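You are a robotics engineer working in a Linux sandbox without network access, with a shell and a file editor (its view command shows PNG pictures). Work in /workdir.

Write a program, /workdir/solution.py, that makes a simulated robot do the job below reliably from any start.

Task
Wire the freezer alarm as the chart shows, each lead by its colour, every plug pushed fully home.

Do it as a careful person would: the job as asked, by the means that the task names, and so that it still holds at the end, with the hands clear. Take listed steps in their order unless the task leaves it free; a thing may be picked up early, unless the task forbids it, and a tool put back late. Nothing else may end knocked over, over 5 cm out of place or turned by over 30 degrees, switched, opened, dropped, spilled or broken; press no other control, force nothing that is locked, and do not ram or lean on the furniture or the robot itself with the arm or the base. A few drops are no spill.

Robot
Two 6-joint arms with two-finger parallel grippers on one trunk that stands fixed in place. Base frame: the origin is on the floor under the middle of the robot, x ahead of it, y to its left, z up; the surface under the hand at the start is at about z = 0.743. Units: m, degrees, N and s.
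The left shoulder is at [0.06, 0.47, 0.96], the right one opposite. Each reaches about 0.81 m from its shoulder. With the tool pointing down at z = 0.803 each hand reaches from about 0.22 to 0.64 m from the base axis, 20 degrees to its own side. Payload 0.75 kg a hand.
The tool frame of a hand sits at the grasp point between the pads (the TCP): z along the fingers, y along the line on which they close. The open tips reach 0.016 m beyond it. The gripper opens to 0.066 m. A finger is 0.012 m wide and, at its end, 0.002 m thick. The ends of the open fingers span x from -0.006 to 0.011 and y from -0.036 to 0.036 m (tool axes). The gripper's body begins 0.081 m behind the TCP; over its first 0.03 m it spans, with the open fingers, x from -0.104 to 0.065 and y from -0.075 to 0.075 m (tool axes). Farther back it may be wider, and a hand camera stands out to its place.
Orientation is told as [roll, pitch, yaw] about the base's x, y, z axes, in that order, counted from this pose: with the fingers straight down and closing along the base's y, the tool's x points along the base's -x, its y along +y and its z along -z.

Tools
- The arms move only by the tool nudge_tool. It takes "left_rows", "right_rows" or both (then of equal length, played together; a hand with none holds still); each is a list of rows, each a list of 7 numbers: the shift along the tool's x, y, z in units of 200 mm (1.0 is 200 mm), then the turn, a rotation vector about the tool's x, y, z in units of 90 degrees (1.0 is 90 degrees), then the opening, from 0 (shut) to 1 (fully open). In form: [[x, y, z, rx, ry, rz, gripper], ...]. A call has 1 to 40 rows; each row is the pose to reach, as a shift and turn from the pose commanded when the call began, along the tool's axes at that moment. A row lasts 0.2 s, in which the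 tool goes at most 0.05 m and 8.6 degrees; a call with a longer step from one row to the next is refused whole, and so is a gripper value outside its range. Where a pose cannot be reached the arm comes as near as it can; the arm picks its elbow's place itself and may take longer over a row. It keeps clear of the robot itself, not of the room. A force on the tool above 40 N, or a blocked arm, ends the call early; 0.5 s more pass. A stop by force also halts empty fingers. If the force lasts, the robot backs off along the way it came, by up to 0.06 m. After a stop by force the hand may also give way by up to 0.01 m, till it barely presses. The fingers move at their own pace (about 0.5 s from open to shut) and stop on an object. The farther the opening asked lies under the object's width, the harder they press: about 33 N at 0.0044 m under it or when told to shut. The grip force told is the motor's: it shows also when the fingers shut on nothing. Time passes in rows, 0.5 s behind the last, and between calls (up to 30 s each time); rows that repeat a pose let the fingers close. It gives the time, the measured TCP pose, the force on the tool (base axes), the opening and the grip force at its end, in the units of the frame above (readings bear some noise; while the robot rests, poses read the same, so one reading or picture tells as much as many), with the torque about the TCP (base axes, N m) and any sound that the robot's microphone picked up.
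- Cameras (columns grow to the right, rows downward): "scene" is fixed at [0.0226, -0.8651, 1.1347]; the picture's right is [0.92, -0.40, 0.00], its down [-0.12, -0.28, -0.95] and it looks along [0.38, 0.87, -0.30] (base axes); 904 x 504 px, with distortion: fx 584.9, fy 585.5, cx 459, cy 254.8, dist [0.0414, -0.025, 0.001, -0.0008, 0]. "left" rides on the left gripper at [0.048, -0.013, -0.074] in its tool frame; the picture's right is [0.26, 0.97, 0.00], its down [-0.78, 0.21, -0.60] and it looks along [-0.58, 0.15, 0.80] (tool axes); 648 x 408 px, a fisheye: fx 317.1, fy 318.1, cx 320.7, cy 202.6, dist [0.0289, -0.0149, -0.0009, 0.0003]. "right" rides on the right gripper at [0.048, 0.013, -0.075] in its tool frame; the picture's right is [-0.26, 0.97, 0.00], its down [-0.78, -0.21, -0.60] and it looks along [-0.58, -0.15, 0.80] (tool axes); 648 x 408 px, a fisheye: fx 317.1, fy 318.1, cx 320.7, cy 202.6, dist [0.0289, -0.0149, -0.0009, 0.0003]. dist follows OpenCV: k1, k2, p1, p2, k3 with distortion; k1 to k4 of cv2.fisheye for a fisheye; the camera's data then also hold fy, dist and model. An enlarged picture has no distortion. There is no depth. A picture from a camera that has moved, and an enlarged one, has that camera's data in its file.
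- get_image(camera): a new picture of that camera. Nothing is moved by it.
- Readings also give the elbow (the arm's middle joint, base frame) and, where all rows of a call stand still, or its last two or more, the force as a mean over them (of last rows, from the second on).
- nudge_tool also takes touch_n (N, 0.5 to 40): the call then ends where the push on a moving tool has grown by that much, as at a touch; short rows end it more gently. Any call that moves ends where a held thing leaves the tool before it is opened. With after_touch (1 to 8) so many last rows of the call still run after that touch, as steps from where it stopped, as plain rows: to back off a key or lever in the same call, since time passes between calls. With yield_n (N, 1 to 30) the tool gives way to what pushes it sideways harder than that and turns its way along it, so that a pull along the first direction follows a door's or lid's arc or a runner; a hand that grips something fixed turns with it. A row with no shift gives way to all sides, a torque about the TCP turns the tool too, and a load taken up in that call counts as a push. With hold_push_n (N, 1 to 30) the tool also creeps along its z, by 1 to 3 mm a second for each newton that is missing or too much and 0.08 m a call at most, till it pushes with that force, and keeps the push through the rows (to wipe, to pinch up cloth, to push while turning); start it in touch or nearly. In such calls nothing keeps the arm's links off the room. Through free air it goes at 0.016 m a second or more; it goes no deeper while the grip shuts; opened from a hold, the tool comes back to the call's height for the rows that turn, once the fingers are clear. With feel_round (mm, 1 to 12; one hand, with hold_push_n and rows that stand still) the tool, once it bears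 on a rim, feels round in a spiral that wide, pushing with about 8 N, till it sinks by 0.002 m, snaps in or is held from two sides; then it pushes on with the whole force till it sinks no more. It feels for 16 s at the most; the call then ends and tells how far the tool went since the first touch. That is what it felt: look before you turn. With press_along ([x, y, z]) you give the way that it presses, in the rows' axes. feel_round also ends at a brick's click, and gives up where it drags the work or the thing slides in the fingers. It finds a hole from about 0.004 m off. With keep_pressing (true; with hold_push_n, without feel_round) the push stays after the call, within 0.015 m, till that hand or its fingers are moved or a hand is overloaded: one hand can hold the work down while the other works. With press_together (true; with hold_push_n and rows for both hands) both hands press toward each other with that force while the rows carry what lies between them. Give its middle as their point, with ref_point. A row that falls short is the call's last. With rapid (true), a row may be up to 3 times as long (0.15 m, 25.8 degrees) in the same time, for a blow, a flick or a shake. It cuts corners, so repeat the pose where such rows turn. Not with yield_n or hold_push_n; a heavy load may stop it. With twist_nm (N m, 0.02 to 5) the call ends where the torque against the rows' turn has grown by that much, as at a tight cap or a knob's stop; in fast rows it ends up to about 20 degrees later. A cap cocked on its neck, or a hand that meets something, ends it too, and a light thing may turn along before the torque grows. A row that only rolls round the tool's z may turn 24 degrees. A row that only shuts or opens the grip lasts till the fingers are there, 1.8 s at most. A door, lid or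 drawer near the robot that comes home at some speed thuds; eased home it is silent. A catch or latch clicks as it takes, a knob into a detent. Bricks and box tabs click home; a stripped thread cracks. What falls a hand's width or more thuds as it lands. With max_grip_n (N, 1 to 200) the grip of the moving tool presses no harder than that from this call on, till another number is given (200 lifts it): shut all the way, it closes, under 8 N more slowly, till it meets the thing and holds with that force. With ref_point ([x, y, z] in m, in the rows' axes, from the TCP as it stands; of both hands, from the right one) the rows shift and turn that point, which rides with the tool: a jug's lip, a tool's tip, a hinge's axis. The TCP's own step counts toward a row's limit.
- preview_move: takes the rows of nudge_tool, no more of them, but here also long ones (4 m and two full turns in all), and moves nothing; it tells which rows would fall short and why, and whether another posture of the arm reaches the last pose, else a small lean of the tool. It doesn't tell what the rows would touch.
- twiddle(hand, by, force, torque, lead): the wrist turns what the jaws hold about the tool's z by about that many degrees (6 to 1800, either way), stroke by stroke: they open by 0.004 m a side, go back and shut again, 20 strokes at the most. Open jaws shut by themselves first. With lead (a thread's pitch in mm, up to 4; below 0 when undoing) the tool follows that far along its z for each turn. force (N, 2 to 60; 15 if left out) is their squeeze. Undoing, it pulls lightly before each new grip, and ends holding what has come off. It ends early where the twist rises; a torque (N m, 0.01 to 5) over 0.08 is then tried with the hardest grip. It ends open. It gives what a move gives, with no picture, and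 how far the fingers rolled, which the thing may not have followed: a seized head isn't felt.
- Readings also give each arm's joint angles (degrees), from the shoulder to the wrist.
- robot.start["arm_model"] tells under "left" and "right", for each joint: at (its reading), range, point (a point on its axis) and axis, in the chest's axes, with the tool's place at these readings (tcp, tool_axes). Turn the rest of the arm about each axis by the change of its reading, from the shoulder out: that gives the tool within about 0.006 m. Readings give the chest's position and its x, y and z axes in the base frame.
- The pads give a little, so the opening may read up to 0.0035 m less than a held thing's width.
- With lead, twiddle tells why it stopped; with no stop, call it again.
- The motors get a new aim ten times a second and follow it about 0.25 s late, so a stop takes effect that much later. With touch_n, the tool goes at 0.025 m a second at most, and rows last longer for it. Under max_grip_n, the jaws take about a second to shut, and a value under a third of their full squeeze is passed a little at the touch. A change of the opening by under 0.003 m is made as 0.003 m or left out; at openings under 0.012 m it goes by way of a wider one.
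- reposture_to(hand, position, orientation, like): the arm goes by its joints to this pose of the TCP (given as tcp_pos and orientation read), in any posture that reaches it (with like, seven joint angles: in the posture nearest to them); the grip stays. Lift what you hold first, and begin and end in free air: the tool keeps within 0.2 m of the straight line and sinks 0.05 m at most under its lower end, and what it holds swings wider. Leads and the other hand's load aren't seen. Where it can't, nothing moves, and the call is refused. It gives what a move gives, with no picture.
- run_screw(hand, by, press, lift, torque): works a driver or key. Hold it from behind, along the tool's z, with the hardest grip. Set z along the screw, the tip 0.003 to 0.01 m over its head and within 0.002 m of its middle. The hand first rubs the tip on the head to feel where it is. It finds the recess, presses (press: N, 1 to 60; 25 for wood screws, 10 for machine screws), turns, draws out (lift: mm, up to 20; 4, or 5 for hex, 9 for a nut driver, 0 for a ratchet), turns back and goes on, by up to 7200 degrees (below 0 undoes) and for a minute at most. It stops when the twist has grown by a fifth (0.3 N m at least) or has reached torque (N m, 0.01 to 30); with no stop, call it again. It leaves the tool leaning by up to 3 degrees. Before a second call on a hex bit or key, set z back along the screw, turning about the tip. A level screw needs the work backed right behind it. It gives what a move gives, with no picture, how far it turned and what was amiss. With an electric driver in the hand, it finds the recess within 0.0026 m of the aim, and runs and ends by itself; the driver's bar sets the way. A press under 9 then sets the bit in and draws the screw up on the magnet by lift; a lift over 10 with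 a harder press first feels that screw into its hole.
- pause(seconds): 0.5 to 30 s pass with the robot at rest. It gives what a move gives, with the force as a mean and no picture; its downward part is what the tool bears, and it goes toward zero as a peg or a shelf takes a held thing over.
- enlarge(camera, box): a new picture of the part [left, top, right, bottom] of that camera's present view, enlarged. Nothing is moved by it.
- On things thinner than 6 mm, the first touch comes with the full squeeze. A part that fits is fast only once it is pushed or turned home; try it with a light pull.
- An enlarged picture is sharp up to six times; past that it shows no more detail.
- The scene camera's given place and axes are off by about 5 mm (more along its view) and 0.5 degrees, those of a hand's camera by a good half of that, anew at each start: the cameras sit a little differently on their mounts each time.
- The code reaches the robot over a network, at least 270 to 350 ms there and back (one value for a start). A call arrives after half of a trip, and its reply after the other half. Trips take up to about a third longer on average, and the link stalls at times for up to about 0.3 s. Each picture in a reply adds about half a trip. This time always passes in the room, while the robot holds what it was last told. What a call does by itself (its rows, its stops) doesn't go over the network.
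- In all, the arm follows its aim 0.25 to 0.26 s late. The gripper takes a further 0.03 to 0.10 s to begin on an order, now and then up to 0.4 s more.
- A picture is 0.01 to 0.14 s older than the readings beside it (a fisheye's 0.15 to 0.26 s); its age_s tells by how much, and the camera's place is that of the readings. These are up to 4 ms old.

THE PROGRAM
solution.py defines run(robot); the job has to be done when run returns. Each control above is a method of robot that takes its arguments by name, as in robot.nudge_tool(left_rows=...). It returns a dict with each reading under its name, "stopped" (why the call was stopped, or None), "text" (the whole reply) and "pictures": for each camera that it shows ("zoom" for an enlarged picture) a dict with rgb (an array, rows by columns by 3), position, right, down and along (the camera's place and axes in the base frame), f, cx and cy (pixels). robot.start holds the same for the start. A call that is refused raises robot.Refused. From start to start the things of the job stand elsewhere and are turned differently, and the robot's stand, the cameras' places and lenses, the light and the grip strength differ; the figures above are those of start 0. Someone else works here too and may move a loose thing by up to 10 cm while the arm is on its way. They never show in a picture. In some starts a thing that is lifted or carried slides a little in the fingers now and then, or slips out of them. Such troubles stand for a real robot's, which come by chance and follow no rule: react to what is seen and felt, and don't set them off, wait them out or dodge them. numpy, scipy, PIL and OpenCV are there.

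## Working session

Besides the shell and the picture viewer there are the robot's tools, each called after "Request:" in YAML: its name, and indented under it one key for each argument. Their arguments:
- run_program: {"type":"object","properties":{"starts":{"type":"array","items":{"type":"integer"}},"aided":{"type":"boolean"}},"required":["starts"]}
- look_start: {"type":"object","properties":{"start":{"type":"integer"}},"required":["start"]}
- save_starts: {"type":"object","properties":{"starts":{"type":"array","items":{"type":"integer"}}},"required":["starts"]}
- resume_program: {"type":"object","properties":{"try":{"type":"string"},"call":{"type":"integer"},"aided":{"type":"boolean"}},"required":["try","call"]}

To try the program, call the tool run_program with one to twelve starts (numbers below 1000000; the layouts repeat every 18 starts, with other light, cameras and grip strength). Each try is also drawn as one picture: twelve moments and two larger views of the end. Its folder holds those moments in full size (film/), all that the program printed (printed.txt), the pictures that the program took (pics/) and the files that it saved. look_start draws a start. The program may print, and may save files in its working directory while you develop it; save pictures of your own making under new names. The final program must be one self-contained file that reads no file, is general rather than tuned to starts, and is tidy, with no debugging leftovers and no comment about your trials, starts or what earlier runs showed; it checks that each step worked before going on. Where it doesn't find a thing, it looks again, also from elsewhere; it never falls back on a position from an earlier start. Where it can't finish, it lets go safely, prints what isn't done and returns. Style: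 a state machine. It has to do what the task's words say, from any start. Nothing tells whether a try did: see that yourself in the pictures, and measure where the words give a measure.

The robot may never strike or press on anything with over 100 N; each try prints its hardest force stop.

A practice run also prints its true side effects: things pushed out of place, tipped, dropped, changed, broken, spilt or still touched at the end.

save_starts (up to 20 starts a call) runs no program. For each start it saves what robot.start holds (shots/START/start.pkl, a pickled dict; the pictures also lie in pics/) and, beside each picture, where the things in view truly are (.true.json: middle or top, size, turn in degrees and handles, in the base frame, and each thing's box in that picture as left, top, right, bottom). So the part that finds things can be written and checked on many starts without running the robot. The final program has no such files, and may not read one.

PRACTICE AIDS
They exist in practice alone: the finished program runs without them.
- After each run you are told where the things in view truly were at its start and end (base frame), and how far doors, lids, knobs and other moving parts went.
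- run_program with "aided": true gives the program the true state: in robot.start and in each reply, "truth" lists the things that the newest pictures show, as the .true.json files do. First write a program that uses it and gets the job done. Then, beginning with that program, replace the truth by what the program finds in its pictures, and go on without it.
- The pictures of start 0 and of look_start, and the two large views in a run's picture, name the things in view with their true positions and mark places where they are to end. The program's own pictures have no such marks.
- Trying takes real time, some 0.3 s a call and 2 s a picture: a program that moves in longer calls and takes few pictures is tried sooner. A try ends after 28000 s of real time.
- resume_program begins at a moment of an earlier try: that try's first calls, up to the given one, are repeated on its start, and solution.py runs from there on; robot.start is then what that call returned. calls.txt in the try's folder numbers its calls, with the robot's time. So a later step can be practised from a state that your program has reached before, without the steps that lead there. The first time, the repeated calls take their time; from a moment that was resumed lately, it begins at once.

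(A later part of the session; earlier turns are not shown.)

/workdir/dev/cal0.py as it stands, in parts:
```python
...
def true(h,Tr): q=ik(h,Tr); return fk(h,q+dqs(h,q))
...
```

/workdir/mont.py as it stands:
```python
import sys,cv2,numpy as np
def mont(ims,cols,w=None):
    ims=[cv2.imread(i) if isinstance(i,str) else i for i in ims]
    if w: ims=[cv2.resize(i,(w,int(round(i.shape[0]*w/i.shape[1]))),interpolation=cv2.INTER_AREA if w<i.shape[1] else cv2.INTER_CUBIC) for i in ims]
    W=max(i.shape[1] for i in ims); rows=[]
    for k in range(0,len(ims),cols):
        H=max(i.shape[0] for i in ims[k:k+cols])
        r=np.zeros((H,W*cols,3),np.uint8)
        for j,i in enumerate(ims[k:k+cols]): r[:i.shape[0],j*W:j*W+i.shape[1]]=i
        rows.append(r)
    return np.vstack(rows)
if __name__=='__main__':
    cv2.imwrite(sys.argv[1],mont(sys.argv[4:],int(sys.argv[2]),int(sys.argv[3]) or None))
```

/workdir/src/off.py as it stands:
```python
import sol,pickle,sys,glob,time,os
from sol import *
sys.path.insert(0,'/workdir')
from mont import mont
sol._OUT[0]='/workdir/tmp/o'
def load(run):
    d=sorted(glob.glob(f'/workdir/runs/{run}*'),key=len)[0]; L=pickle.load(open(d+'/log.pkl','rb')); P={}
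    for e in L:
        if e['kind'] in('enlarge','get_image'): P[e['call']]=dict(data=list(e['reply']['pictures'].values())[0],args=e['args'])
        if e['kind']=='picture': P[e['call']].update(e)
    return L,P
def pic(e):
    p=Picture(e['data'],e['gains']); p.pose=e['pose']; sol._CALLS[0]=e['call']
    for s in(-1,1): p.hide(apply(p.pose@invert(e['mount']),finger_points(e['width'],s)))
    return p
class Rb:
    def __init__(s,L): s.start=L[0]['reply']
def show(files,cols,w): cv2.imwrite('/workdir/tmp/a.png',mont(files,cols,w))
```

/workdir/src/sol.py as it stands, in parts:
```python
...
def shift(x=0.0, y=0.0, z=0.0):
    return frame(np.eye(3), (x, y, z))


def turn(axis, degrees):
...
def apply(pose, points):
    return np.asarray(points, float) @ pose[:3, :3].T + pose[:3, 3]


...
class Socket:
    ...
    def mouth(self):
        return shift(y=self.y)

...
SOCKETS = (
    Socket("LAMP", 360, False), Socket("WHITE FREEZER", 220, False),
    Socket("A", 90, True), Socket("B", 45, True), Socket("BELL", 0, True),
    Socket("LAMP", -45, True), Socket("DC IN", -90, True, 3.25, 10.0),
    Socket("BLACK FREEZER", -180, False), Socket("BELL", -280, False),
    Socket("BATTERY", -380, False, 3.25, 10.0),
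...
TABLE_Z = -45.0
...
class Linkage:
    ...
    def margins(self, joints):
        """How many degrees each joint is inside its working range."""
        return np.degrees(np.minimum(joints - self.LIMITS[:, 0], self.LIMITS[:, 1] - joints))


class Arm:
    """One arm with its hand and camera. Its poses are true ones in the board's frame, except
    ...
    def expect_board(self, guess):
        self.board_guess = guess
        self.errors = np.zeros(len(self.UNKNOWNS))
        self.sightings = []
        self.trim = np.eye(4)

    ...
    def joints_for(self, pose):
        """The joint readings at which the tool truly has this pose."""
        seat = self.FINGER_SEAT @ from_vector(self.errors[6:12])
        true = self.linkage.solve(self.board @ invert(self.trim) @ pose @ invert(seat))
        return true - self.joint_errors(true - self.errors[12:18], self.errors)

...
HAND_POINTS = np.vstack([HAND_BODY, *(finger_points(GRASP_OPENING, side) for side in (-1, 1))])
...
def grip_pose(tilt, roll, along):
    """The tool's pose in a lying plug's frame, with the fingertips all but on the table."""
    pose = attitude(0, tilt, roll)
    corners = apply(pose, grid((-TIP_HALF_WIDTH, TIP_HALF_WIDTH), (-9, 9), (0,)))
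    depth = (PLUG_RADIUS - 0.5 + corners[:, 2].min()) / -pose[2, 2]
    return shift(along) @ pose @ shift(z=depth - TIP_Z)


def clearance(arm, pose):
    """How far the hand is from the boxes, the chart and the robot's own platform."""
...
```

Request:
run_program:
  starts: [23,24,25,26,27,28,29,30,31,32,33,35]
  aided: true

```text
start 23: the simulator could not run this start; take another

start 24: the program ran to its end; ended at 121 s after 73 calls; force stops 0; side effects: none; picture: runs/035_start24/film.png
truly, at the start (base frame, m): green lead middle [0.485, -0.036, 0.74]; green plug middle [0.661, 0.144, 0.744], turned -46.0 degrees; green plug middle [0.316, -0.224, 0.744], turned 132.0 degrees; yellow lead middle [0.521, 0.101, 0.741]; yellow plug middle [0.675, 0.249, 0.744], turned -51.0 degrees; yellow plug middle [0.375, -0.055, 0.744], turned 137.0 degrees; purple lead middle [0.35, -0.135, 0.742]; purple plug middle [0.57, -0.014, 0.744], turned -71.0 degrees; orange lead middle [0.506, 0.165, 0.74]; orange plug middle [0.765, 0.323, 0.744], turned -60.0 degrees; orange plug middle [0.246, 0.006, 0.744], turned 121.0 degrees; red lead middle [0.362, 0.004, 0.741]; red plug middle [0.484, 0.218, 0.744], turned -13.0 degrees; red plug middle [0.197, -0.185, 0.744], turned 137.0 degrees
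truly, at the end (base frame, m): green lead middle [0.485, -0.036, 0.74]; green plug middle [0.661, 0.144, 0.744], turned -46.0 degrees; green plug middle [0.316, -0.224, 0.744], turned 132.0 degrees; yellow lead middle [0.521, 0.101, 0.741]; yellow plug middle [0.675, 0.249, 0.744], turned -51.0 degrees; yellow plug middle [0.375, -0.055, 0.744], turned 137.0 degrees; purple lead middle [0.35, -0.135, 0.742]; purple plug middle [0.57, -0.014, 0.744], turned -71.0 degrees; orange lead middle [0.506, 0.165, 0.74]; orange plug middle [0.765, 0.323, 0.744], turned -60.0 degrees; orange plug middle [0.246, 0.006, 0.744], turned 121.0 degrees; red lead middle [0.362, 0.004, 0.741]; red plug middle [0.484, 0.218, 0.744], turned -13.0 degrees; red plug middle [0.197, -0.185, 0.744], turned 137.0 degrees; wiring chart middle [0.641, -0.329, 0.919], turned -140.0 degrees
annot reach its goal
#60 STATE survey
#65 board guess [360. -20. 785.] -12 2.91
#68 fingers 0.70 [-0.09  0.05  0.25 -0.03 -0.01  0.01]
#70 labels 250 support 0.13 moved [22.7  40.59 -7.69 -0.43 -0.09  0.56]
survey: the labels are not where they were expected
#70 STATE finish
Not done: no plug is home in the LAMP box, the WHITE FREEZER box, the alarm's A, the alarm's B, the alarm's BELL, the alarm's LAMP, the alarm's DC IN, the BLACK FREEZER box, the BELL box, the BATTERY box.
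  ................................................................................................................................................................................................................................................................................................................................................................................................................................................................................................................................................................................................................................................................................................................................................................................................................................................................................................................................................................................................................................................................................................................................................................................................................................................................................................................................................................................................................................................................................................................................................................................................................................................................................................................................................................................................................................................................................................................................................................................................................................................................................
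real 123 cpu 14

start 25: the program ran to its end; ended at 972 s after 616 calls; force stops 0; side effects: none; picture: runs/035_start25/film.png
truly, at the start (base frame, m): green lead middle [0.399, -0.077, 0.744]; green plug middle [0.416, 0.177, 0.748], turned -4.0 degrees; green plug middle [0.384, -0.33, 0.748], turned 176.0 degrees; yellow lead middle [0.429, 0.207, 0.744]; yellow plug middle [0.445, 0.421, 0.748], turned -4.0 degrees; yellow plug middle [0.414, -0.006, 0.748], turned 176.0 degrees; purple lead middle [0.451, 0.043, 0.744]; purple plug middle [0.504, 0.291, 0.748], turned -12.0 degrees; purple plug middle [0.401, -0.206, 0.748], turned 168.0 degrees; orange lead middle [0.384, 0.272, 0.744]; orange plug middle [0.442, 0.566, 0.748], turned -12.0 degrees; orange plug middle [0.304, -0.019, 0.748], turned 171.0 degrees; red lead middle [0.382, 0.102, 0.745]; red plug middle [0.348, 0.344, 0.748], turned 26.0 degrees; red plug middle [0.368, -0.148, 0.748], turned -178.0 degrees
truly, at the end (base frame, m): green lead middle [0.411, 0.022, 0.761]; green plug middle [0.543, 0.143, 0.786], turned -97.0 degrees; green plug middle [0.509, -0.125, 0.787], turned -97.0 degrees; yellow lead middle [0.445, 0.185, 0.763]; yellow plug middle [0.56, 0.272, 0.787], turned -97.0 degrees; yellow plug middle [0.537, 0.098, 0.787], turned -97.0 degrees; purple lead middle [0.429, -0.034, 0.765]; purple plug middle [0.532, 0.054, 0.786], turned -98.0 degrees; purple plug middle [0.496, -0.224, 0.786], turned -98.0 degrees; orange lead middle [0.432, 0.225, 0.762]; orange plug middle [0.577, 0.411, 0.787], turned 83.0 degrees; orange plug middle [0.526, 0.009, 0.786], turned 82.0 degrees; red lead middle [0.389, -0.166, 0.762]; red plug middle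 [0.518, -0.035, 0.787], turned -97.0 degrees; red plug middle [0.481, -0.323, 0.786], turned -97.0 degrees
.02]
#608 plug purple support 0.90 filled 1.00 0.00 moved [ 2.55 -0.01  0.   -0.    0.   -0.39]
#608 SEATED the BELL box [ 0.55 -0.01  0.   -0.    0.   -0.39]
#608 STATE inspect
#611 STATE check
#612 labels -380 support 1.00 moved [ 0.61  0.28  0.27 -0.03 -0.01  0.02]
#612 plug red support 0.56 filled 1.00 0.00 moved [ 2.69 -0.    0.   -0.01  0.    0.01]
#612 SEATED the BATTERY box [ 0.69 -0.    0.   -0.01  0.    0.01]
#612 STATE inspect
#612 STATE finish
All plugs are home.
  ..................................................................................................................................................................................................................................................................................................................................................................................................................................................................................................................................................................................................................................................................................................................................................................................................................................................................................................................................................................................................................................................................................................................................................................................................................................................................................................................................................................................................................................................................................................................................................................................................................................................................................................................................................................................................................................................................................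..............................................................................................................................................................................................
real 1992 cpu 88

start 26: the program ran to its end; ended at 1291 s after 773 calls; force stops 0; side effects: none; picture: runs/035_start26/film.png
truly, at the start (base frame, m): green lead middle [0.462, 0.061, 0.739]; green plug middle [0.441, 0.314, 0.743], turned 5.0 degrees; green plug middle [0.485, -0.192, 0.743], turned -175.0 degrees; yellow lead middle [0.364, 0.133, 0.739]; yellow plug middle [0.292, 0.334, 0.743], turned 20.0 degrees; yellow plug middle [0.436, -0.069, 0.743], turned -160.0 degrees; purple lead middle [0.488, -0.021, 0.739]; purple plug middle [0.471, 0.232, 0.743], turned 4.0 degrees; purple plug middle [0.508, -0.275, 0.743], turned -176.0 degrees; orange lead middle [0.295, 0.167, 0.739]; orange plug middle [0.264, 0.469, 0.743], turned 6.0 degrees; orange plug middle [0.326, -0.136, 0.743], turned -174.0 degrees; red lead middle [0.421, -0.088, 0.739]; red plug middle [0.438, 0.163, 0.743], turned -4.0 degrees; red plug middle [0.402, -0.339, 0.743], turned 176.0 degrees
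truly, at the end (base frame, m): green lead middle [0.425, 0.03, 0.755]; green plug middle [0.519, 0.172, 0.782], turned -82.0 degrees; green plug middle [0.558, -0.095, 0.781], turned -82.0 degrees; yellow lead middle [0.41, 0.191, 0.759]; yellow plug middle [0.501, 0.301, 0.781], turned -82.0 degrees; yellow plug middle [0.526, 0.128, 0.782], turned -82.0 degrees; purple lead middle [0.459, -0.091, 0.753]; purple plug middle [0.532, 0.083, 0.781], turned -82.0 degrees; purple plug middle [0.572, -0.194, 0.781], turned -82.0 degrees; orange lead middle [0.394, 0.236, 0.755]; orange plug middle [0.48, 0.44, 0.781], turned -82.0 degrees; orange plug middle [0.539, 0.039, 0.782], turned -82.0 degrees; red lead middle [0.457, -0.157, 0.755]; red plug middle [0.543, -0.006, 0.781], turned -82.0 degrees; red plug middle [0.584, -0.293, 0.781], turned -82.0 degrees
01]
#765 plug purple support 0.53 filled 1.00 0.00 moved [ 2.83  0.06  0.   -0.01  0.    0.15]
#765 SEATED the BELL box [ 0.83  0.06  0.   -0.01  0.    0.15]
#765 STATE inspect
#768 STATE check
#769 labels -380 support 1.00 moved [ 0.37  0.81  0.03 -0.04 -0.    0.02]
#769 plug red support 0.50 filled 1.00 0.00 moved [ 2.83  0.04  0.   -0.    0.   -0.28]
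#769 SEATED the BATTERY box [ 0.83  0.04  0.   -0.    0.   -0.28]
#769 STATE inspect
#769 STATE finish
All plugs are home.
  ................................................................................................................................................................................................................................................................................................................................................................................................................................................................................................................................................................................................................................................................................................................................................................................................................................................................................................................................................................................................................................................................................................................................................................................................................................................................................................................................................................................................................................................................................................................................................................................................................................................................................................................................................................................................................................................................................................................................................................................................................................................................................
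real 2352 cpu 101

start 27: the program ran to its end; ended at 1251 s after 751 calls; force stops 0; side effects: none; picture: runs/035_start27/film.png
truly, at the start (base frame, m): green lead middle [0.351, -0.197, 0.736]; green plug middle [0.3, 0.052, 0.74], turned 11.0 degrees; green plug middle [0.404, -0.446, 0.74], turned -168.0 degrees; yellow lead middle [0.375, 0.076, 0.736]; yellow plug middle [0.337, 0.287, 0.74], turned 10.0 degrees; yellow plug middle [0.413, -0.134, 0.74], turned -170.0 degrees; purple lead middle [0.429, 0.04, 0.736]; purple plug middle [0.408, 0.293, 0.74], turned 5.0 degrees; purple plug middle [0.453, -0.213, 0.74], turned -175.0 degrees; orange lead middle [0.323, 0.087, 0.736]; orange plug middle [0.274, 0.384, 0.74], turned 10.0 degrees; orange plug middle [0.427, -0.188, 0.74], turned -137.0 degrees; red lead middle [0.358, -0.046, 0.737]; red plug middle [0.259, 0.182, 0.74], turned 34.0 degrees; red plug middle [0.424, -0.289, 0.74], turned -163.0 degrees
truly, at the end (base frame, m): green lead middle [0.386, -0.025, 0.754]; green plug middle [0.481, 0.126, 0.778], turned -81.0 degrees; green plug middle [0.522, -0.141, 0.779], turned -81.0 degrees; yellow lead middle [0.387, 0.125, 0.754]; yellow plug middle [0.461, 0.254, 0.778], turned -81.0 degrees; yellow plug middle [0.488, 0.081, 0.778], turned -81.0 degrees; purple lead middle [0.411, -0.096, 0.751]; purple plug middle [0.495, 0.037, 0.778], turned -82.0 degrees; purple plug middle [0.538, -0.24, 0.778], turned -81.0 degrees; orange lead middle [0.364, 0.158, 0.751]; orange plug middle [0.44, 0.393, 0.778], turned -81.0 degrees; orange plug middle [0.502, -0.008, 0.778], turned -81.0 degrees; red lead middle [0.449, -0.239, 0.753]; red plug middle [0.506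, -0.053, 0.778], turned -81.0 degrees; red plug middle [0.551, -0.339, 0.778], turned -81.0 degrees
 push 18.00 [11.67 -0.    0.76] F 12.78 w 11.60 
#742   push 20.00 [13.33 -0.08  0.48] F 11.71 w 11.60 
#743   push 22.00 [14.77  0.09  0.35] F 13.35 w 11.60 
#743 STATE release
#746 STATE check
#747 labels -380 support 0.99 moved [ 0.4   0.69 -0.3   0.01 -0.01  0.  ]
#747 plug red support 0.61 filled 1.00 0.00 moved [ 2.55 -0.11  0.    0.    0.    0.46]
#747 SEATED the BATTERY box [ 0.55 -0.11  0.    0.    0.    0.46]
#747 STATE inspect
#747 STATE finish
All plugs are home.
  .........................................................................................................................................................................................................................................................................................................................................................................................................................................................................................................................................................................................................................................................................................................................................................................................................................................................................................................................................................................................................................................................................................................................................................................................................................................................................................................................................................................................................................................................................................................................................................................................................................................................................................................................................................................................................................................................................................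.......................................................................................................................................................................................
real 2361 cpu 96

start 28: the program ran to its end; ended at 1031 s after 646 calls; force stops 0; side effects: none; picture: runs/035_start28/film.png
truly, at the start (base frame, m): green lead middle [0.327, -0.133, 0.752]; green plug middle [0.252, 0.109, 0.754], turned 20.0 degrees; green plug middle [0.365, -0.383, 0.754], turned -174.0 degrees; yellow lead middle [0.434, 0.074, 0.751]; yellow plug middle [0.452, 0.284, 0.754], turned -6.0 degrees; yellow plug middle [0.359, -0.118, 0.754], turned 138.0 degrees; purple lead middle [0.413, -0.112, 0.752]; purple plug middle [0.406, 0.141, 0.754], turned -3.0 degrees; purple plug middle [0.413, -0.365, 0.754], turned 172.0 degrees; orange lead middle [0.274, 0.04, 0.751]; orange plug middle [0.309, 0.338, 0.754], turned -8.0 degrees; orange plug middle [0.284, -0.258, 0.754], turned -180.0 degrees; red lead middle [0.299, 0.008, 0.751]; red plug middle [0.276, 0.257, 0.754], turned -5.0 degrees; red plug middle [0.33, -0.242, 0.754], turned -175.0 degrees
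truly, at the end (base frame, m): green lead middle [0.381, -0.047, 0.769]; green plug middle [0.491, 0.093, 0.793], turned -87.0 degrees; green plug middle [0.506, -0.177, 0.793], turned -87.0 degrees; yellow lead middle [0.401, 0.092, 0.777]; yellow plug middle [0.483, 0.222, 0.793], turned -86.0 degrees; yellow plug middle [0.493, 0.048, 0.793], turned -86.0 degrees; purple lead middle [0.392, -0.128, 0.768]; purple plug middle [0.496, 0.003, 0.793], turned 93.0 degrees; purple plug middle [0.512, -0.277, 0.793], turned 94.0 degrees; orange lead middle [0.367, 0.154, 0.768]; orange plug middle [0.476, 0.362, 0.793], turned -87.0 degrees; orange plug middle [0.498, -0.042, 0.793], turned -87.0 degrees; red lead middle [0.396, -0.237, 0.769]; red plug middle [0.499, -0.087, 0.793], turned -87.0 degrees; red plug middle [0.515, -0.377, 0.793], turned -87.0 degrees
.  ]
#638 plug purple support 0.88 filled 1.00 0.00 moved [ 2.8  -0.08  0.    0.01  0.    0.31]
#638 SEATED the BELL box [ 0.8  -0.08  0.    0.01  0.    0.31]
#638 STATE inspect
#641 STATE check
#642 labels -380 support 1.00 moved [ 0.18 -0.09 -0.08  0.01 -0.01  0.  ]
#642 plug red support 0.69 filled 1.00 0.00 moved [ 2.62 -0.18  0.    0.    0.    0.36]
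#642 SEATED the BATTERY box [ 0.62 -0.18  0.    0.    0.    0.36]
#642 STATE inspect
#642 STATE finish
All plugs are home.
  ................................................................................................................................................................................................................................................................................................................................................................................................................................................................................................................................................................................................................................................................................................................................................................................................................................................................................................................................................................................................................................................................................................................................................................................................................................................................................................................................................................................................................................................................................................................................................................................................................................................................................................................................................................................................................................................................................................................................................................................................................................................................................
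real 1994 cpu 86

start 29: the program ran to its end; ended at 1089 s after 696 calls; force stops 0; side effects: none; picture: runs/035_start29/film.png
truly, at the start (base frame, m): green lead middle [0.326, -0.127, 0.75]; green plug middle [0.382, 0.121, 0.753], turned -13.0 degrees; green plug middle [0.272, -0.375, 0.753], turned 168.0 degrees; yellow lead middle [0.437, 0.041, 0.75]; yellow plug middle [0.442, 0.255, 0.753], turned -1.0 degrees; yellow plug middle [0.431, -0.173, 0.753], turned 179.0 degrees; purple lead middle [0.461, -0.135, 0.754]; purple plug middle [0.53, 0.106, 0.753], turned -4.0 degrees; purple plug middle [0.43, -0.375, 0.753], turned -167.0 degrees; orange lead middle [0.335, 0.053, 0.75]; orange plug middle [0.399, 0.35, 0.754], turned -12.0 degrees; orange plug middle [0.271, -0.245, 0.754], turned 168.0 degrees; red lead middle [0.472, -0.217, 0.75]; red plug middle [0.486, 0.035, 0.754], turned -4.0 degrees; red plug middle [0.464, -0.469, 0.754], turned 178.0 degrees
truly, at the end (base frame, m): green lead middle [0.43, -0.098, 0.767]; green plug middle [0.562, 0.022, 0.792], turned -96.0 degrees; green plug middle [0.531, -0.247, 0.792], turned -96.0 degrees; yellow lead middle [0.465, 0.061, 0.767]; yellow plug middle [0.576, 0.151, 0.792], turned -96.0 degrees; yellow plug middle [0.556, -0.023, 0.792], turned -97.0 degrees; purple lead middle [0.448, -0.162, 0.767]; purple plug middle [0.551, -0.068, 0.792], turned -97.0 degrees; purple plug middle [0.52, -0.346, 0.792], turned -97.0 degrees; orange lead middle [0.45, 0.104, 0.766]; orange plug middle [0.592, 0.29, 0.792], turned -96.0 degrees; orange plug middle [0.546, -0.113, 0.792], turned -96.0 degrees; red lead middle [0.437, -0.319, 0.766]; red plug middle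 [0.539, -0.157, 0.792], turned -96.0 degrees; red plug middle [0.506, -0.445, 0.792], turned -97.0 degrees
 push 14.00 [10.79  0.26 -0.06] F 12.24 w 11.50 
#687   push 16.00 [12.13  0.02  0.75] F 20.34 w 11.50 
#688   push 18.00 [13.91 -0.3  -0.23] F 10.56 w 11.50 
#688 STATE release
#691 STATE check
#692 labels -380 support 1.00 moved [ 0.49  0.03  0.07  0.03 -0.01  0.01]
#692 plug red support 0.72 filled 1.00 0.00 moved [ 2.86 -0.13  0.    0.    0.   -0.15]
#692 SEATED the BATTERY box [ 0.86 -0.13  0.    0.    0.   -0.15]
#692 STATE inspect
#692 STATE finish
All plugs are home.
  ..................................................................................................................................................................................................................................................................................................................................................................................................................................................................................................................................................................................................................................................................................................................................................................................................................................................................................................................................................................................................................................................................................................................................................................................................................................................................................................................................................................................................................................................................................................................................................................................................................................................................................................................................................................................................................................................................................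..............................................................................................................................................................................................
real 1993 cpu 97

start 30: the simulator could not run this start; take another

start 31: the simulator could not run this start; take another

start 32: the program ran to its end; ended at 1081 s after 661 calls; force stops 0; side effects: none; picture: runs/035_start32/film.png
truly, at the start (base frame, m): green lead middle [0.289, -0.192, 0.745]; green plug middle [0.302, 0.061, 0.749], turned -3.0 degrees; green plug middle [0.278, -0.446, 0.749], turned 177.0 degrees; yellow lead middle [0.357, -0.081, 0.746]; yellow plug middle [0.34, 0.132, 0.749], turned 5.0 degrees; yellow plug middle [0.375, -0.294, 0.749], turned -177.0 degrees; purple lead middle [0.413, -0.296, 0.745]; purple plug middle [0.464, -0.048, 0.749], turned -10.0 degrees; purple plug middle [0.364, -0.546, 0.749], turned 169.0 degrees; orange lead middle [0.345, -0.028, 0.746]; orange plug middle [0.431, 0.261, 0.749], turned -16.0 degrees; orange plug middle [0.261, -0.318, 0.749], turned 166.0 degrees; red lead middle [0.355, -0.292, 0.746]; red plug middle [0.485, -0.098, 0.755], turned -59.0 degrees; red plug middle [0.317, -0.534, 0.749], turned 176.0 degrees; wiring chart middle [0.738, -0.061, 0.924], turned -87.0 degrees
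truly, at the end (base frame, m): green lead middle [0.383, -0.216, 0.765]; green plug middle [0.497, -0.058, 0.788], turned -94.0 degrees; green plug middle [0.479, -0.328, 0.787], turned -93.0 degrees; yellow lead middle [0.409, -0.047, 0.763]; yellow plug middle [0.505, 0.071, 0.787], turned -93.0 degrees; yellow plug middle [0.494, -0.103, 0.787], turned -93.0 degrees; purple lead middle [0.375, -0.271, 0.763]; purple plug middle [0.491, -0.148, 0.788], turned 85.0 degrees; purple plug middle [0.472, -0.428, 0.787], turned 86.0 degrees; orange lead middle [0.392, 0.022, 0.758]; orange plug middle [0.514, 0.211, 0.787], turned -94.0 degrees; orange plug middle [0.488, -0.193, 0.787], turned -93.0 degrees; red lead middle [0.368, -0.359, 0.764]; red plug middle [0.482, -0.238, 0.787], turned 86.0 degrees; red plug middle [0.463, -0.527, 0.788], turned 86.0 degrees
 push 21.00 [12.62 -0.77  0.37] F 25.65 w 11.80 
#652   push 22.00 [13.2  -0.34  0.43] F 27.16 w 11.80 
#653   push 23.00 [14.27  0.1   0.28] F 25.39 w 11.80 
#653 STATE release
#656 STATE check
#657 labels -380 support 0.98 moved [ 0.09 -0.85  0.1  -0.09 -0.01  0.02]
#657 plug red support 0.49 filled 1.00 0.00 moved [ 2.31  0.05  0.   -0.    0.    0.19]
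#657 SEATED the BATTERY box [ 0.31  0.05  0.   -0.    0.    0.19]
#657 STATE inspect
#657 STATE finish
All plugs are home.
  ................................................................................................................................................................................................................................................................................................................................................................................................................................................................................................................................................................................................................................................................................................................................................................................................................................................................................................................................................................................................................................................................................................................................................................................................................................................................................................................................................................................................................................................................................................................................................................................................................................................................................................................................................................................................................................................................................................................................................................................................................................................................................
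real 2236 cpu 87

start 33: the simulator could not run this start; take another

start 35: the program ran to its end; ended at 973 s after 615 calls; force stops 0; side effects: none; picture: runs/035_start35/film.png
truly, at the start (base frame, m): green lead middle [0.283, -0.16, 0.737]; green plug middle [0.264, 0.093, 0.741], turned 5.0 degrees; green plug middle [0.304, -0.413, 0.741], turned -175.0 degrees; yellow lead middle [0.356, 0.098, 0.737]; yellow plug middle [0.346, 0.312, 0.741], turned 3.0 degrees; yellow plug middle [0.367, -0.116, 0.741], turned -177.0 degrees; purple lead middle [0.388, -0.033, 0.737]; purple plug middle [0.377, 0.221, 0.741], turned 3.0 degrees; purple plug middle [0.402, -0.286, 0.741], turned -177.0 degrees; orange lead middle [0.286, 0.061, 0.738]; orange plug middle [0.304, 0.364, 0.741], turned 1.0 degrees; orange plug middle [0.275, -0.241, 0.741], turned 175.0 degrees; red lead middle [0.31, -0.019, 0.738]; red plug middle [0.255, 0.226, 0.741], turned 7.0 degrees; red plug middle [0.36, -0.265, 0.741], turned -173.0 degrees; wiring chart middle [0.699, -0.014, 0.916], turned -84.0 degrees
truly, at the end (base frame, m): green lead middle [0.36, -0.055, 0.755]; green plug middle [0.465, 0.089, 0.779], turned -85.0 degrees; green plug middle [0.49, -0.18, 0.779], turned -85.0 degrees; yellow lead middle [0.361, 0.109, 0.755]; yellow plug middle [0.452, 0.218, 0.779], turned -85.0 degrees; yellow plug middle [0.469, 0.044, 0.779], turned -84.0 degrees; purple lead middle [0.394, -0.11, 0.756]; purple plug middle [0.473, -0.001, 0.779], turned -85.0 degrees; purple plug middle [0.499, -0.28, 0.779], turned -85.0 degrees; orange lead middle [0.341, 0.142, 0.754]; orange plug middle [0.439, 0.357, 0.779], turned 95.0 degrees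; orange plug middle [0.477, -0.046, 0.779], turned 96.0 degrees; red lead middle [0.383, -0.246, 0.754]; red plug middle [0.479, -0.091, 0.779], turned -85.0 degrees; red plug middle [0.506, -0.379, 0.779], turned -85.0 degrees
.01]
#607 plug purple support 0.69 filled 1.00 0.00 moved [ 2.8  -0.01  0.    0.01  0.   -0.47]
#607 SEATED the BELL box [ 0.8  -0.01  0.    0.01  0.   -0.47]
#607 STATE inspect
#610 STATE check
#611 labels -380 support 0.99 moved [ 0.57  0.5  -0.03  0.   -0.01  0.02]
#611 plug red support 0.54 filled 1.00 0.00 moved [ 2.73 -0.1   0.    0.    0.   -0.09]
#611 SEATED the BATTERY box [ 0.73 -0.1   0.    0.    0.   -0.09]
#611 STATE inspect
#611 STATE finish
All plugs are home.
  .........................................................................................................................................................................................................................................................................................................................................................................................................................................................................................................................................................................................................................................................................................................................................................................................................................................................................................................................................................................................................................................................................................................................................................................................................................................................................................................................................................................................................................................................................................................................................................................................................................................................................................................................................................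.......................................................................................................................................................................................................................................................................................................................
real 1985 cpu 87
```

View /workdir/runs/035_start24/film.png

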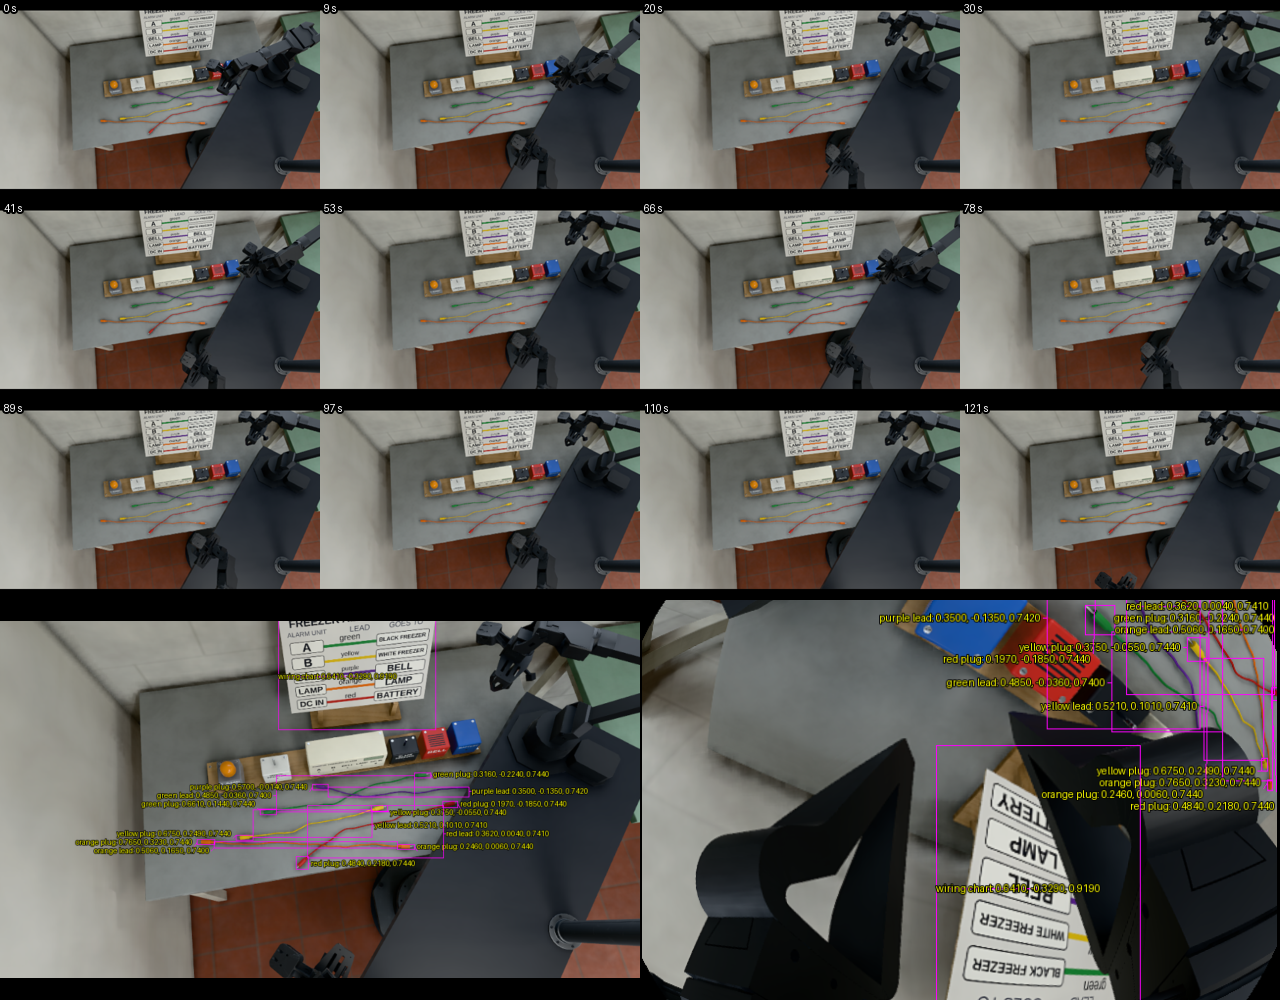

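Request:
save_starts:
  starts: [24,42,60,78,96,36,37,38,39,40,41,43,44,45,46,47,48,49,50,51]

```text
shots/24: start.pkl, pics/000_scene.true.json, pics/000_right.true.json, pics/000_left.true.json
shots/42: start.pkl, pics/000_scene.true.json, pics/000_right.true.json, pics/000_left.true.json
shots/60: start.pkl, pics/000_scene.true.json, pics/000_right.true.json, pics/000_left.true.json
shots/78: start.pkl, pics/000_scene.true.json, pics/000_right.true.json, pics/000_left.true.json
shots/96: start.pkl, pics/000_scene.true.json, pics/000_right.true.json, pics/000_left.true.json
shots/36: start.pkl, pics/000_scene.true.json, pics/000_right.true.json, pics/000_left.true.json
shots/37: start.pkl, pics/000_scene.true.json, pics/000_right.true.json, pics/000_left.true.json
shots/38: start.pkl, pics/000_scene.true.json, pics/000_right.true.json, pics/000_left.true.json
shots/39: start.pkl, pics/000_scene.true.json, pics/000_right.true.json, pics/000_left.true.json
shots/40: start.pkl, pics/000_scene.true.json, pics/000_right.true.json, pics/000_left.true.json
shots/41: start.pkl, pics/000_scene.true.json, pics/000_right.true.json, pics/000_left.true.json
shots/43: start.pkl, pics/000_scene.true.json, pics/000_right.true.json, pics/000_left.true.json
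shots/44: start.pkl, pics/000_scene.true.json, pics/000_right.true.json, pics/000_left.true.json
shots/45: start.pkl, pics/000_scene.true.json, pics/000_right.true.json, pics/000_left.true.json
shots/46: start.pkl, pics/000_scene.true.json, pics/000_right.true.json, pics/000_left.true.json
shots/47: start.pkl, pics/000_scene.true.json, pics/000_right.true.json, pics/000_left.true.json
shots/48: start.pkl, pics/000_scene.true.json, pics/000_right.true.json, pics/000_left.true.json
shots/49: start.pkl, pics/000_scene.true.json, pics/000_right.true.json, pics/000_left.true.json
shots/50: start.pkl, pics/000_scene.true.json, pics/000_right.true.json, pics/000_left.true.json
shots/51: start.pkl, pics/000_scene.true.json, pics/000_right.true.json, pics/000_left.true.json
```

```bash
cd /workdir && cat > stands.py <<'EOF'
import glob,json,sys,numpy as np,pickle
R={}
for d in glob.glob('/workdir/shots/*'):
    n=int(d.split('/')[-1]); T={}
    for f in glob.glob(d+'/pics/*.true.json'):
        j=json.load(open(f)); j=j if isinstance(j,list) else j['things']
        for t in j:
            if 'plug' not in t['name']: T[t['name']]=t
    R[n]=T
for l in range(18):
    out=[]
    for n in sorted(k for k in R if k%18==l):
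        t=R[n].get('wiring chart'); o=R[n].get('orange lead')
        out.append(f"{n}:"+(f"{t['centre'][0]:.2f},{t['centre'][1]:.2f},{t['yaw']+90:.0f}" if t else f"o{o['centre'][0]:.2f},{o['centre'][1]:.2f}"))
    print(l,' '.join(out))
EOF
python3 stands.py; grep -h "truly\|calibration" runs/029_start6/printed.txt | tail -1; python3 summ.py '035*' | cut -c1-260 | grep -v '^survey'
```

```text
0 0:o0.35,0.08 36:o0.35,0.08
1 1:o0.28,0.13 37:o0.28,0.13
2 2:o0.30,-0.09 38:o0.30,-0.09
3 3:o0.25,0.13 39:o0.25,0.13
4 4:o0.34,0.12 40:o0.34,0.12
5 5:o0.32,-0.02 41:o0.32,-0.02
6 6:0.77,-0.09,-5 24:o0.51,0.17 42:0.76,-0.18,-5 60:o0.32,0.07 78:o0.51,0.17 96:o0.33,0.17
7 7:o0.37,0.17 43:o0.37,0.17
8 8:o0.29,0.17 44:o0.29,0.17
9 9:0.75,-0.04,10 45:o0.32,0.09
10 10:o0.27,0.04 46:o0.27,0.04
11 11:o0.34,0.05 47:o0.34,0.05
12 12:o0.43,0.05 48:o0.43,0.05
13 13:0.74,0.10,12 49:0.74,0.10,12
14 14:0.74,-0.06,3 50:o0.34,-0.03
15 15:0.78,-0.19,-2 51:o0.33,-0.10
16 16:o0.41,0.14
17 17:0.70,-0.01,6
#43 calibration right [516.24   2.33 792.52] -2.29 [ 0.19  0.1  -0.57  0.02 -0.23 -0.01] [-0.01 -0.54 -0.    2.62  0.94 -0.3 ] worst 1.71
== /workdir/runs/035_start23
#216 yellow [-112 -110] -84 -> B L t37 r0 a-13 c33 held(-13.5,1.6) !!grasp: the yellow plug sits badly in the fingers
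#342 red [-103 17] -103 -> None R t-12 r0 a-0 c18 SPOT [-87 -96] -104
#363 red [-111 -101] 54 -> None R t0 r0 a0 c0 SPOT [-123 -130] 54
#549 orange [-195 259] 140 -> LAMPb L t18 r16 a-14 c26 held(-13.7,-2.3)
== /workdir/runs/035_start24
Not done: no plug is home in the LAMP box, the WHITE FREEZER box, the alarm's A, the alarm's B, the alarm's BELL, the alarm's LAMP, the alarm's DC IN, the BLACK FREEZER box, the BELL box, the BATTERY box.
real 123 cpu 14
== /workdir/runs/035_start25
#575 inspect WHITE=0.9 A=0.6 B=0.7 BELL=0.5 LAMP=0.7 DC IN=1.0 BLACK=0.6 BELLb=0.5 BATTERYb=0.6 !!All plugs are home. !!real 1992 cpu 88
== /workdir/runs/035_start26
#213 purple [-112 -206] 113 -> None R t0 r0 a0 c0 SPOT [-117 -333] 114
#236 purple [-88 -1] 84 -> BELL L t18 r-16 a-14 c38 held(-14.5,-2.8) | in[2.7 -0.5 -0.4] snap17N@16.7 17N@16.7 S=-0.3 REGRIP#281 | in[12.9 0.1 0.1] 22N@18.2 S=1.1
#577 yellow [-146 66] -124 -> B L t30 r0 a-19 c30 !!grasp: the yellow plug is not where it was expected
#609 yellow [-118 -127] -68 -> B L t30 r0 a-13 c29 !!grasp: another lead lies across the yellow plug
#642 yellow [-144 -60] -71 -> None L t12 r0 a0 c17 SPOT [-140 5] -72
#711 inspect LAMPb=0.5 WHITE=0.7 A=0.3 REGRIP#723 | in[14.7 -0. 0.3] 22N@16.2 A=0.8 BELL=0.5 LAMP=0.6 DC IN=0.9 BLACK=0.9 BELLb=0.8 BATTERYb=0.8 !!All plugs are home. !!real 2352 cpu 101
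== /workdir/runs/035_start27
#418 red [-185 53] 116 -> DC IN R t30 r0 a-19 c24 held(-19.5,0.1) !!align: the plug has slid in the fingers
#458 red [-111 51] 84 -> DC IN R t30 r0 a-13 c11 !!grasp: the red plug lies too awkwardly for this grip
#471 red [-99 -289] 119 -> None R t0 r0 a0 c0 SPOT [-86 -417] 120
#646 inspect LAMPb=0.4 REGRIP#651 | in[13.2 0.2 0.8] 22N@15.8 LAMPb=0.8 WHITE=0.9 A=0.6 B=0.9 BELL=0.6 LAMP=0.8 DC IN=1.2 BELLb=0.3 REGRIP#701 | in[13.0 0.0 0.8] 22N@16.9 BELLb=0.5 BATTERYb=-0.0 REGRIP#726 | in[10. -0.0 0.8] 22N@14.7 BATTERYb=0.5 !!All plugs a
== /workdir/runs/035_start28
#561 inspect LAMPb=0.6 WHITE=0.7 A=0.7 B=0.9 BELL=0.8 LAMP=1.1 BLACK=0.6 BELLb=0.4 REGRIP#595 | in[13.1 -0.0 0.7] 22N@15.5 BELLb=0.0 REGRIP#616 | in[13.2 -0.0 0.7] 24N@15.7 BELLb=0.8 BATTERYb=0.6 !!All plugs are home. !!real 1994 cpu 86
== /workdir/runs/035_start29
#102 purple [-54 139] 84 -> BELL L t-12 r-20 a-13 c39 SPOT [-170 114] 90 held(-14.6,-0.6)
#234 red [-113 -312] 121 -> None R t0 r0 a0 c0 SPOT [-80 -420] 122
#614 inspect LAMPb=0.6 WHITE=0.7 A=0.7 B=1.2 BELL=0.7 DC IN=1.9 BLACK=0.8 BELLb=0.3 REGRIP#648 | in[13.8 -0.0 0.6] 22N@18.4 BELLb=0.8 BATTERYb=0.3 REGRIP#673 | in[8.8 -0.0 0.8] 18N@13.9 BATTERYb=0.8 !!All plugs are home. !!real 1993 cpu 97
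== /workdir/runs/035_start30
#505 green [-250 -305] -100 -> BLACK R t30 r-8 a-14 c13 held(-13.7,-1.9) | in[0.4 -0.4 -0.6] snap13N@14.3 19N@15.8 S=0.3 REGRIP#550 | in[13.7 0.0 0.5] 22N@15.9
== /workdir/runs/035_start31
#465 yellow [-138 -21] -76 -> B L t24 r0 a-10 c26 !!grasp: another lead lies across the yellow plug
#480 yellow [-211 388] 92 -> WHITE L t-12 r30 a-13 c39 SPOT [-130 364] 90 held(-14.0,0.2)
#559 yellow [-136 -43] -76 -> B L t24 r0 a-13 c19 !!grasp: another lead lies across the yellow plug
== /workdir/runs/035_start32
read_chart: the chart's coloured bars are not all in sight
#306 red [-124 -53] 90 -> None R t0 r0 a0 c0 SPOT [-185 -159] 91
#591 inspect LAMPb=0.8 WHITE=0.9 A=0.9 B=0.7 BELL=1.0 LAMP=0.7 DC IN=0.7 BLACK=0.7 BATTERYb=-0.4 REGRIP#629 | in[8.6 -0.3 0.9] 23N@14.2 BATTERYb=0.3 !!All plugs are home. !!real 2236 cpu 87
== /workdir/runs/035_start33
#408 yellow [-132 -37] -84 -> B R t18 r0 a-10 c31 !!grasp: another lead lies across the yellow plug
#423 yellow [-132 -38] -84 -> B R t24 r0 a-10 c30 !!grasp: another lead lies across the yellow plug
#438 yellow [-128 -38] -84 -> B R t24 r0 a-10 c29 !!grasp: the yellow plug is not where it was expected
#466 yellow [-157 174] 52 -> None L t0 r0 a0 c0 SPOT [-109 225] 53
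#487 yellow [-142 -12] -68 -> B R t-12 r-10 a-14 c39 SPOT [-123 -37] -60 !!grasp: the fingers hold no plug
#510 yellow [-165 43] -65 -> None R t0 r0 a0 c9 SPOT [-239 131] -66
== /workdir/runs/035_start35
#573 inspect LAMPb=0.9 WHITE=0.8 A=0.6 B=0.9 BELL=0.7 DC IN=1.0 BLACK=0.7 BELLb=0.8 BATTERYb=0.7 !!All plugs are home. !!real 1985 cpu 87
```

Request:
save_starts:
  starts: [114,132,150,168,186,204,222,240,258,276,294,312,330,348,366,384,402,420,52,53]

```text
shots/114: start.pkl, pics/000_scene.true.json, pics/000_right.true.json, pics/000_left.true.json
shots/132: start.pkl, pics/000_scene.true.json, pics/000_right.true.json, pics/000_left.true.json
shots/150: start.pkl, pics/000_scene.true.json, pics/000_right.true.json, pics/000_left.true.json
shots/168: start.pkl, pics/000_scene.true.json, pics/000_right.true.json, pics/000_left.true.json
shots/186: start.pkl, pics/000_scene.true.json, pics/000_right.true.json, pics/000_left.true.json
shots/204: start.pkl, pics/000_scene.true.json, pics/000_right.true.json, pics/000_left.true.json
shots/222: start.pkl, pics/000_scene.true.json, pics/000_right.true.json, pics/000_left.true.json
shots/240: start.pkl, pics/000_scene.true.json, pics/000_right.true.json, pics/000_left.true.json
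shots/258: start.pkl, pics/000_scene.true.json, pics/000_right.true.json, pics/000_left.true.json
shots/276: start.pkl, pics/000_scene.true.json, pics/000_right.true.json, pics/000_left.true.json
shots/294: start.pkl, pics/000_scene.true.json, pics/000_right.true.json, pics/000_left.true.json
shots/312: start.pkl, pics/000_scene.true.json, pics/000_right.true.json, pics/000_left.true.json
shots/330: start.pkl, pics/000_scene.true.json, pics/000_right.true.json, pics/000_left.true.json
shots/348: start.pkl, pics/000_scene.true.json, pics/000_right.true.json, pics/000_left.true.json
shots/366: start.pkl, pics/000_scene.true.json, pics/000_right.true.json, pics/000_left.true.json
shots/384: start.pkl, pics/000_scene.true.json, pics/000_right.true.json, pics/000_left.true.json
shots/402: start.pkl, pics/000_scene.true.json, pics/000_right.true.json, pics/000_left.true.json
shots/420: start.pkl, pics/000_scene.true.json, pics/000_right.true.json, pics/000_left.true.json
shots/52: start.pkl, pics/000_scene.true.json, pics/000_right.true.json, pics/000_left.true.json
shots/53: start.pkl, pics/000_scene.true.json, pics/000_right.true.json, pics/000_left.true.json
```

```bash
cd /workdir && cat > stands6.py <<'EOF'
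import glob,json,sys,numpy as np,pickle
def leads(n):
    T={}
    for f in glob.glob(f'/workdir/shots/{n}/pics/*.true.json'):
        j=json.load(open(f)); j=j if isinstance(j,list) else j['things']
        for t in j:
            if 'plug' not in t['name']: T[t['name']]=complex(*t['centre'][:2])*1000
    return T
import re
def board(n):
    f=sorted(glob.glob(f'/workdir/runs/0[23]*_start{n}/printed.txt'))
    l=[l for g in f for l in open(g) if 'calibration' in l][-1]; v=[float(x) for x in re.findall(r'-?\d+\.\d*',l)[:4]]; return complex(*v[:2]),v[3]
for l in range(18):
    A=leads(l); b,y=board(l); out={}
    for n in sorted(int(d.split('/')[-1]) for d in glob.glob('/workdir/shots/*')):
        if n%18!=l: continue
        B=leads(n); k=[k for k in A if k in B]; a=np.array([A[i] for i in k]); c=np.array([B[i] for i in k])
        r=((c-c.mean())*np.conj(a-a.mean())).sum(); r/=abs(r); p=c.mean()+r*(b-a.mean())
        out[n]=f"{n}:({p.real:.0f},{p.imag:.0f},{y+np.degrees(np.angle(r)):.0f})"
    print(' '.join(out.values()))
EOF
python3 stands6.py
```

```text
0:(539,-24,-7) 36:(539,-24,-7)
1:(549,-30,4) 37:(549,-30,4)
2:(583,-125,-0) 38:(583,-125,-0)
3:(499,5,8) 39:(499,5,8)
4:(514,-3,-13) 40:(514,-3,-13)
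5:(551,1,-1) 41:(551,1,-1)
6:(516,2,-2) 24:(523,-89,-47) 42:(511,-97,-2) 60:(511,-97,-2) 78:(523,-89,-47) 96:(516,2,-2) 114:(516,2,-2) 132:(511,-97,-2) 150:(523,-88,-47) 168:(523,-88,-47) 186:(523,-88,-47) 204:(516,2,-2) 222:(511,-97,-2) 240:(523,-88,-47) 258:(511,-97,-2) 276:(523,-88,-47) 294:(511,-97,-2) 312:(523,-88,-47) 330:(511,-97,-2) 348:(511,-97,-2) 366:(523,-88,-47) 384:(511,-97,-2) 402:(511,-97,-2) 420:(511,-97,-2)
7:(532,-43,-7) 43:(532,-42,-7)
8:(545,83,8) 44:(545,83,8)
9:(518,33,8) 45:(518,33,8)
10:(499,11,4) 46:(499,10,4)
11:(576,-78,-7) 47:(576,-78,-7)
12:(539,-168,-7) 48:(539,-168,-7)
13:(515,92,11) 49:(515,92,11)
14:(502,-144,-3) 50:(502,-144,-3)
15:(537,-75,-0) 51:(537,-75,-0)
16:(549,-29,-6) 52:(549,-29,-6)
17:(470,11,6) 53:(470,11,6)
```

```bash
cd /workdir/src && cp s[0-9]_*.py ../bak/v3/ && cat > t26.py <<'EOF'
from off import *
s=pickle.load(open('/workdir/shots/24/start.pkl','rb'))
m=s['arm_model']['left']; print([(j['at'],j['range']) for j in m['joints']] if 'joints' in m else m)
class R: start=s
arms=[Arm(R,n) for n in('left','right')]
print(np.degrees(arms[0].joints), s['left_tcp_pos'],s['right_tcp_pos'],s['left_orientation'],s['right_orientation'])
for a in arms: a.expect_board(shift(523,-88,783)@turn('z',-47.3))
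for so in SOCKETS:
    for a in arms:
        out=[]
        for tilt in (0,10,18,24,30,37,44,50,60):
            best=[]
            for roll in range(-70,71,10):
                p=so.mouth@turn('x',roll)@grip_pose(tilt,0,-16); j=a.joints_for(p); mg=a.linkage.margins(j)
                best.append((min(mg.min(),clearance(a,p)-4,apply(p,HAND_POINTS)[:,2].min()-TABLE_Z-4,10)-abs(roll)/100,roll,mg.argmin()))
            b=max(best)
            if b[0]>-12: out.append(f't{tilt}:{b[0]:.0f}@{b[1]}j{b[2]}')
        print(so,a.name,*out)
EOF
python3 t26.py
```

```text
{'at': [-41.53, 1.86, 0.0, 87.55, -0.04, 92.24, -41.44], 'range': [[-175.0, 175.0], [-104.0, 70.0], [0.0, 0.0], [2.0, 178.0], [-175.0, 175.0], [-105.0, 126.0], [-175.0, 175.0]], 'point': [[0.06, 0.47, -0.048], [0.06, 0.47, 0.0], [0.06, 0.47, 0.0], [0.1118, 0.5159, 0.2979], [0.2615, 0.6485, 0.3], [0.3364, 0.7148, 0.301], [0.3341, 0.7129, 0.1963]], 'axis': [[0.0, 0.0, -1.0], [-0.6631, 0.7486, 0.0], [0.0, 0.0, 0.0], [-0.6631, 0.7486, 0.0], [-0.7485, -0.663, -0.0103], [-0.6631, 0.7486, 0.0006], [0.0219, 0.0186, 0.9996]], 'slides': [False, False, False, False, False, False, False], 'tcp': [0.3321, 0.7111, 0.1013], 'tool_axes': [[-0.9998, -0.0023, 0.0212], [-0.0027, 0.9998, -0.0185], [-0.0211, -0.0186, -0.9996]]}
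[41.57  1.9  87.52 -0.03 92.21 41.46] [0.3322, 0.7113, 1.0613] [0.2662, -0.1113, 1.0703] [-1.1, 1.2, 0.1] [-0.7, 0.3, 0.3]
the LAMP box left t50:-10@50j1 t60:-8@40j1
the LAMP box right
the WHITE FREEZER box left t37:-2@30j1 t44:2@30j1 t50:3@10j1 t60:3@0j1
the WHITE FREEZER box right
the alarm's A left t30:-9@20j2 t37:3@10j1 t44:6@0j1 t50:6@-10j1 t60:6@-20j1
the alarm's A right t0:-4@30j1 t10:-4@30j1 t18:3@40j1 t24:5@40j1 t30:1@40j1 t37:-0@50j1 t44:-7@50j1
the alarm's B left t30:-9@0j2 t37:3@0j1 t44:6@0j1 t50:6@20j1 t60:6@20j4
the alarm's B right t0:-4@20j1 t10:-4@20j1 t18:5@20j1 t24:5@30j1 t30:5@30j1 t37:5@40j1 t44:3@40j1 t50:-2@40j1 t60:-12@50j1
the alarm's BELL left t30:-9@-10j2 t37:3@-10j1 t44:6@0j1 t50:6@10j4 t60:6@20j1
the alarm's BELL right t0:-4@0j2 t10:-3@0j2 t18:5@10j1 t24:6@10j1 t30:6@10j1 t37:6@20j1 t44:6@20j1 t50:6@30j1 t60:-0@40j1
the alarm's LAMP left t30:-10@-20j2 t37:2@-10j1 t44:6@-10j1 t50:6@10j1 t60:7@10j4
the alarm's LAMP right t0:-4@0j1 t10:-3@0j1 t18:5@0j1 t24:6@0j1 t30:6@0j1 t37:6@0j1 t44:6@10j1 t50:6@10j1 t60:6@30j1
the alarm's DC IN left t37:1@-20j1 t44:5@-20j1 t50:6@-30j1 t60:5@10j1
the alarm's DC IN right t0:-4@0j1 t10:-3@0j1 t18:5@0j1 t24:6@0j1 t30:6@0j1 t37:6@0j1 t44:6@0j1 t50:6@0j1 t60:7@0j1
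the BLACK FREEZER box left t37:-6@-40j1 t44:-0@-30j1 t50:2@-30j1 t60:2@-10j1
the BLACK FREEZER box right t0:-4@0j1 t10:0@0j1 t18:6@0j1 t24:6@0j1 t30:6@0j1 t37:6@0j1 t44:6@0j1 t50:6@0j1 t60:7@0j1
the BELL box left t50:-9@-50j1 t60:-8@-40j1
the BELL box right t0:-4@0j4 t10:-0@0j4 t18:5@0j4 t24:6@0j4 t30:6@0j5 t37:6@0j5 t44:6@-10j5 t50:6@-20j1 t60:6@-30j1
the BATTERY box left
the BATTERY box right t0:-4@0j2 t10:-1@-40j1 t18:1@-50j1 t24:-5@-60j1 t30:-9@-70j1
```

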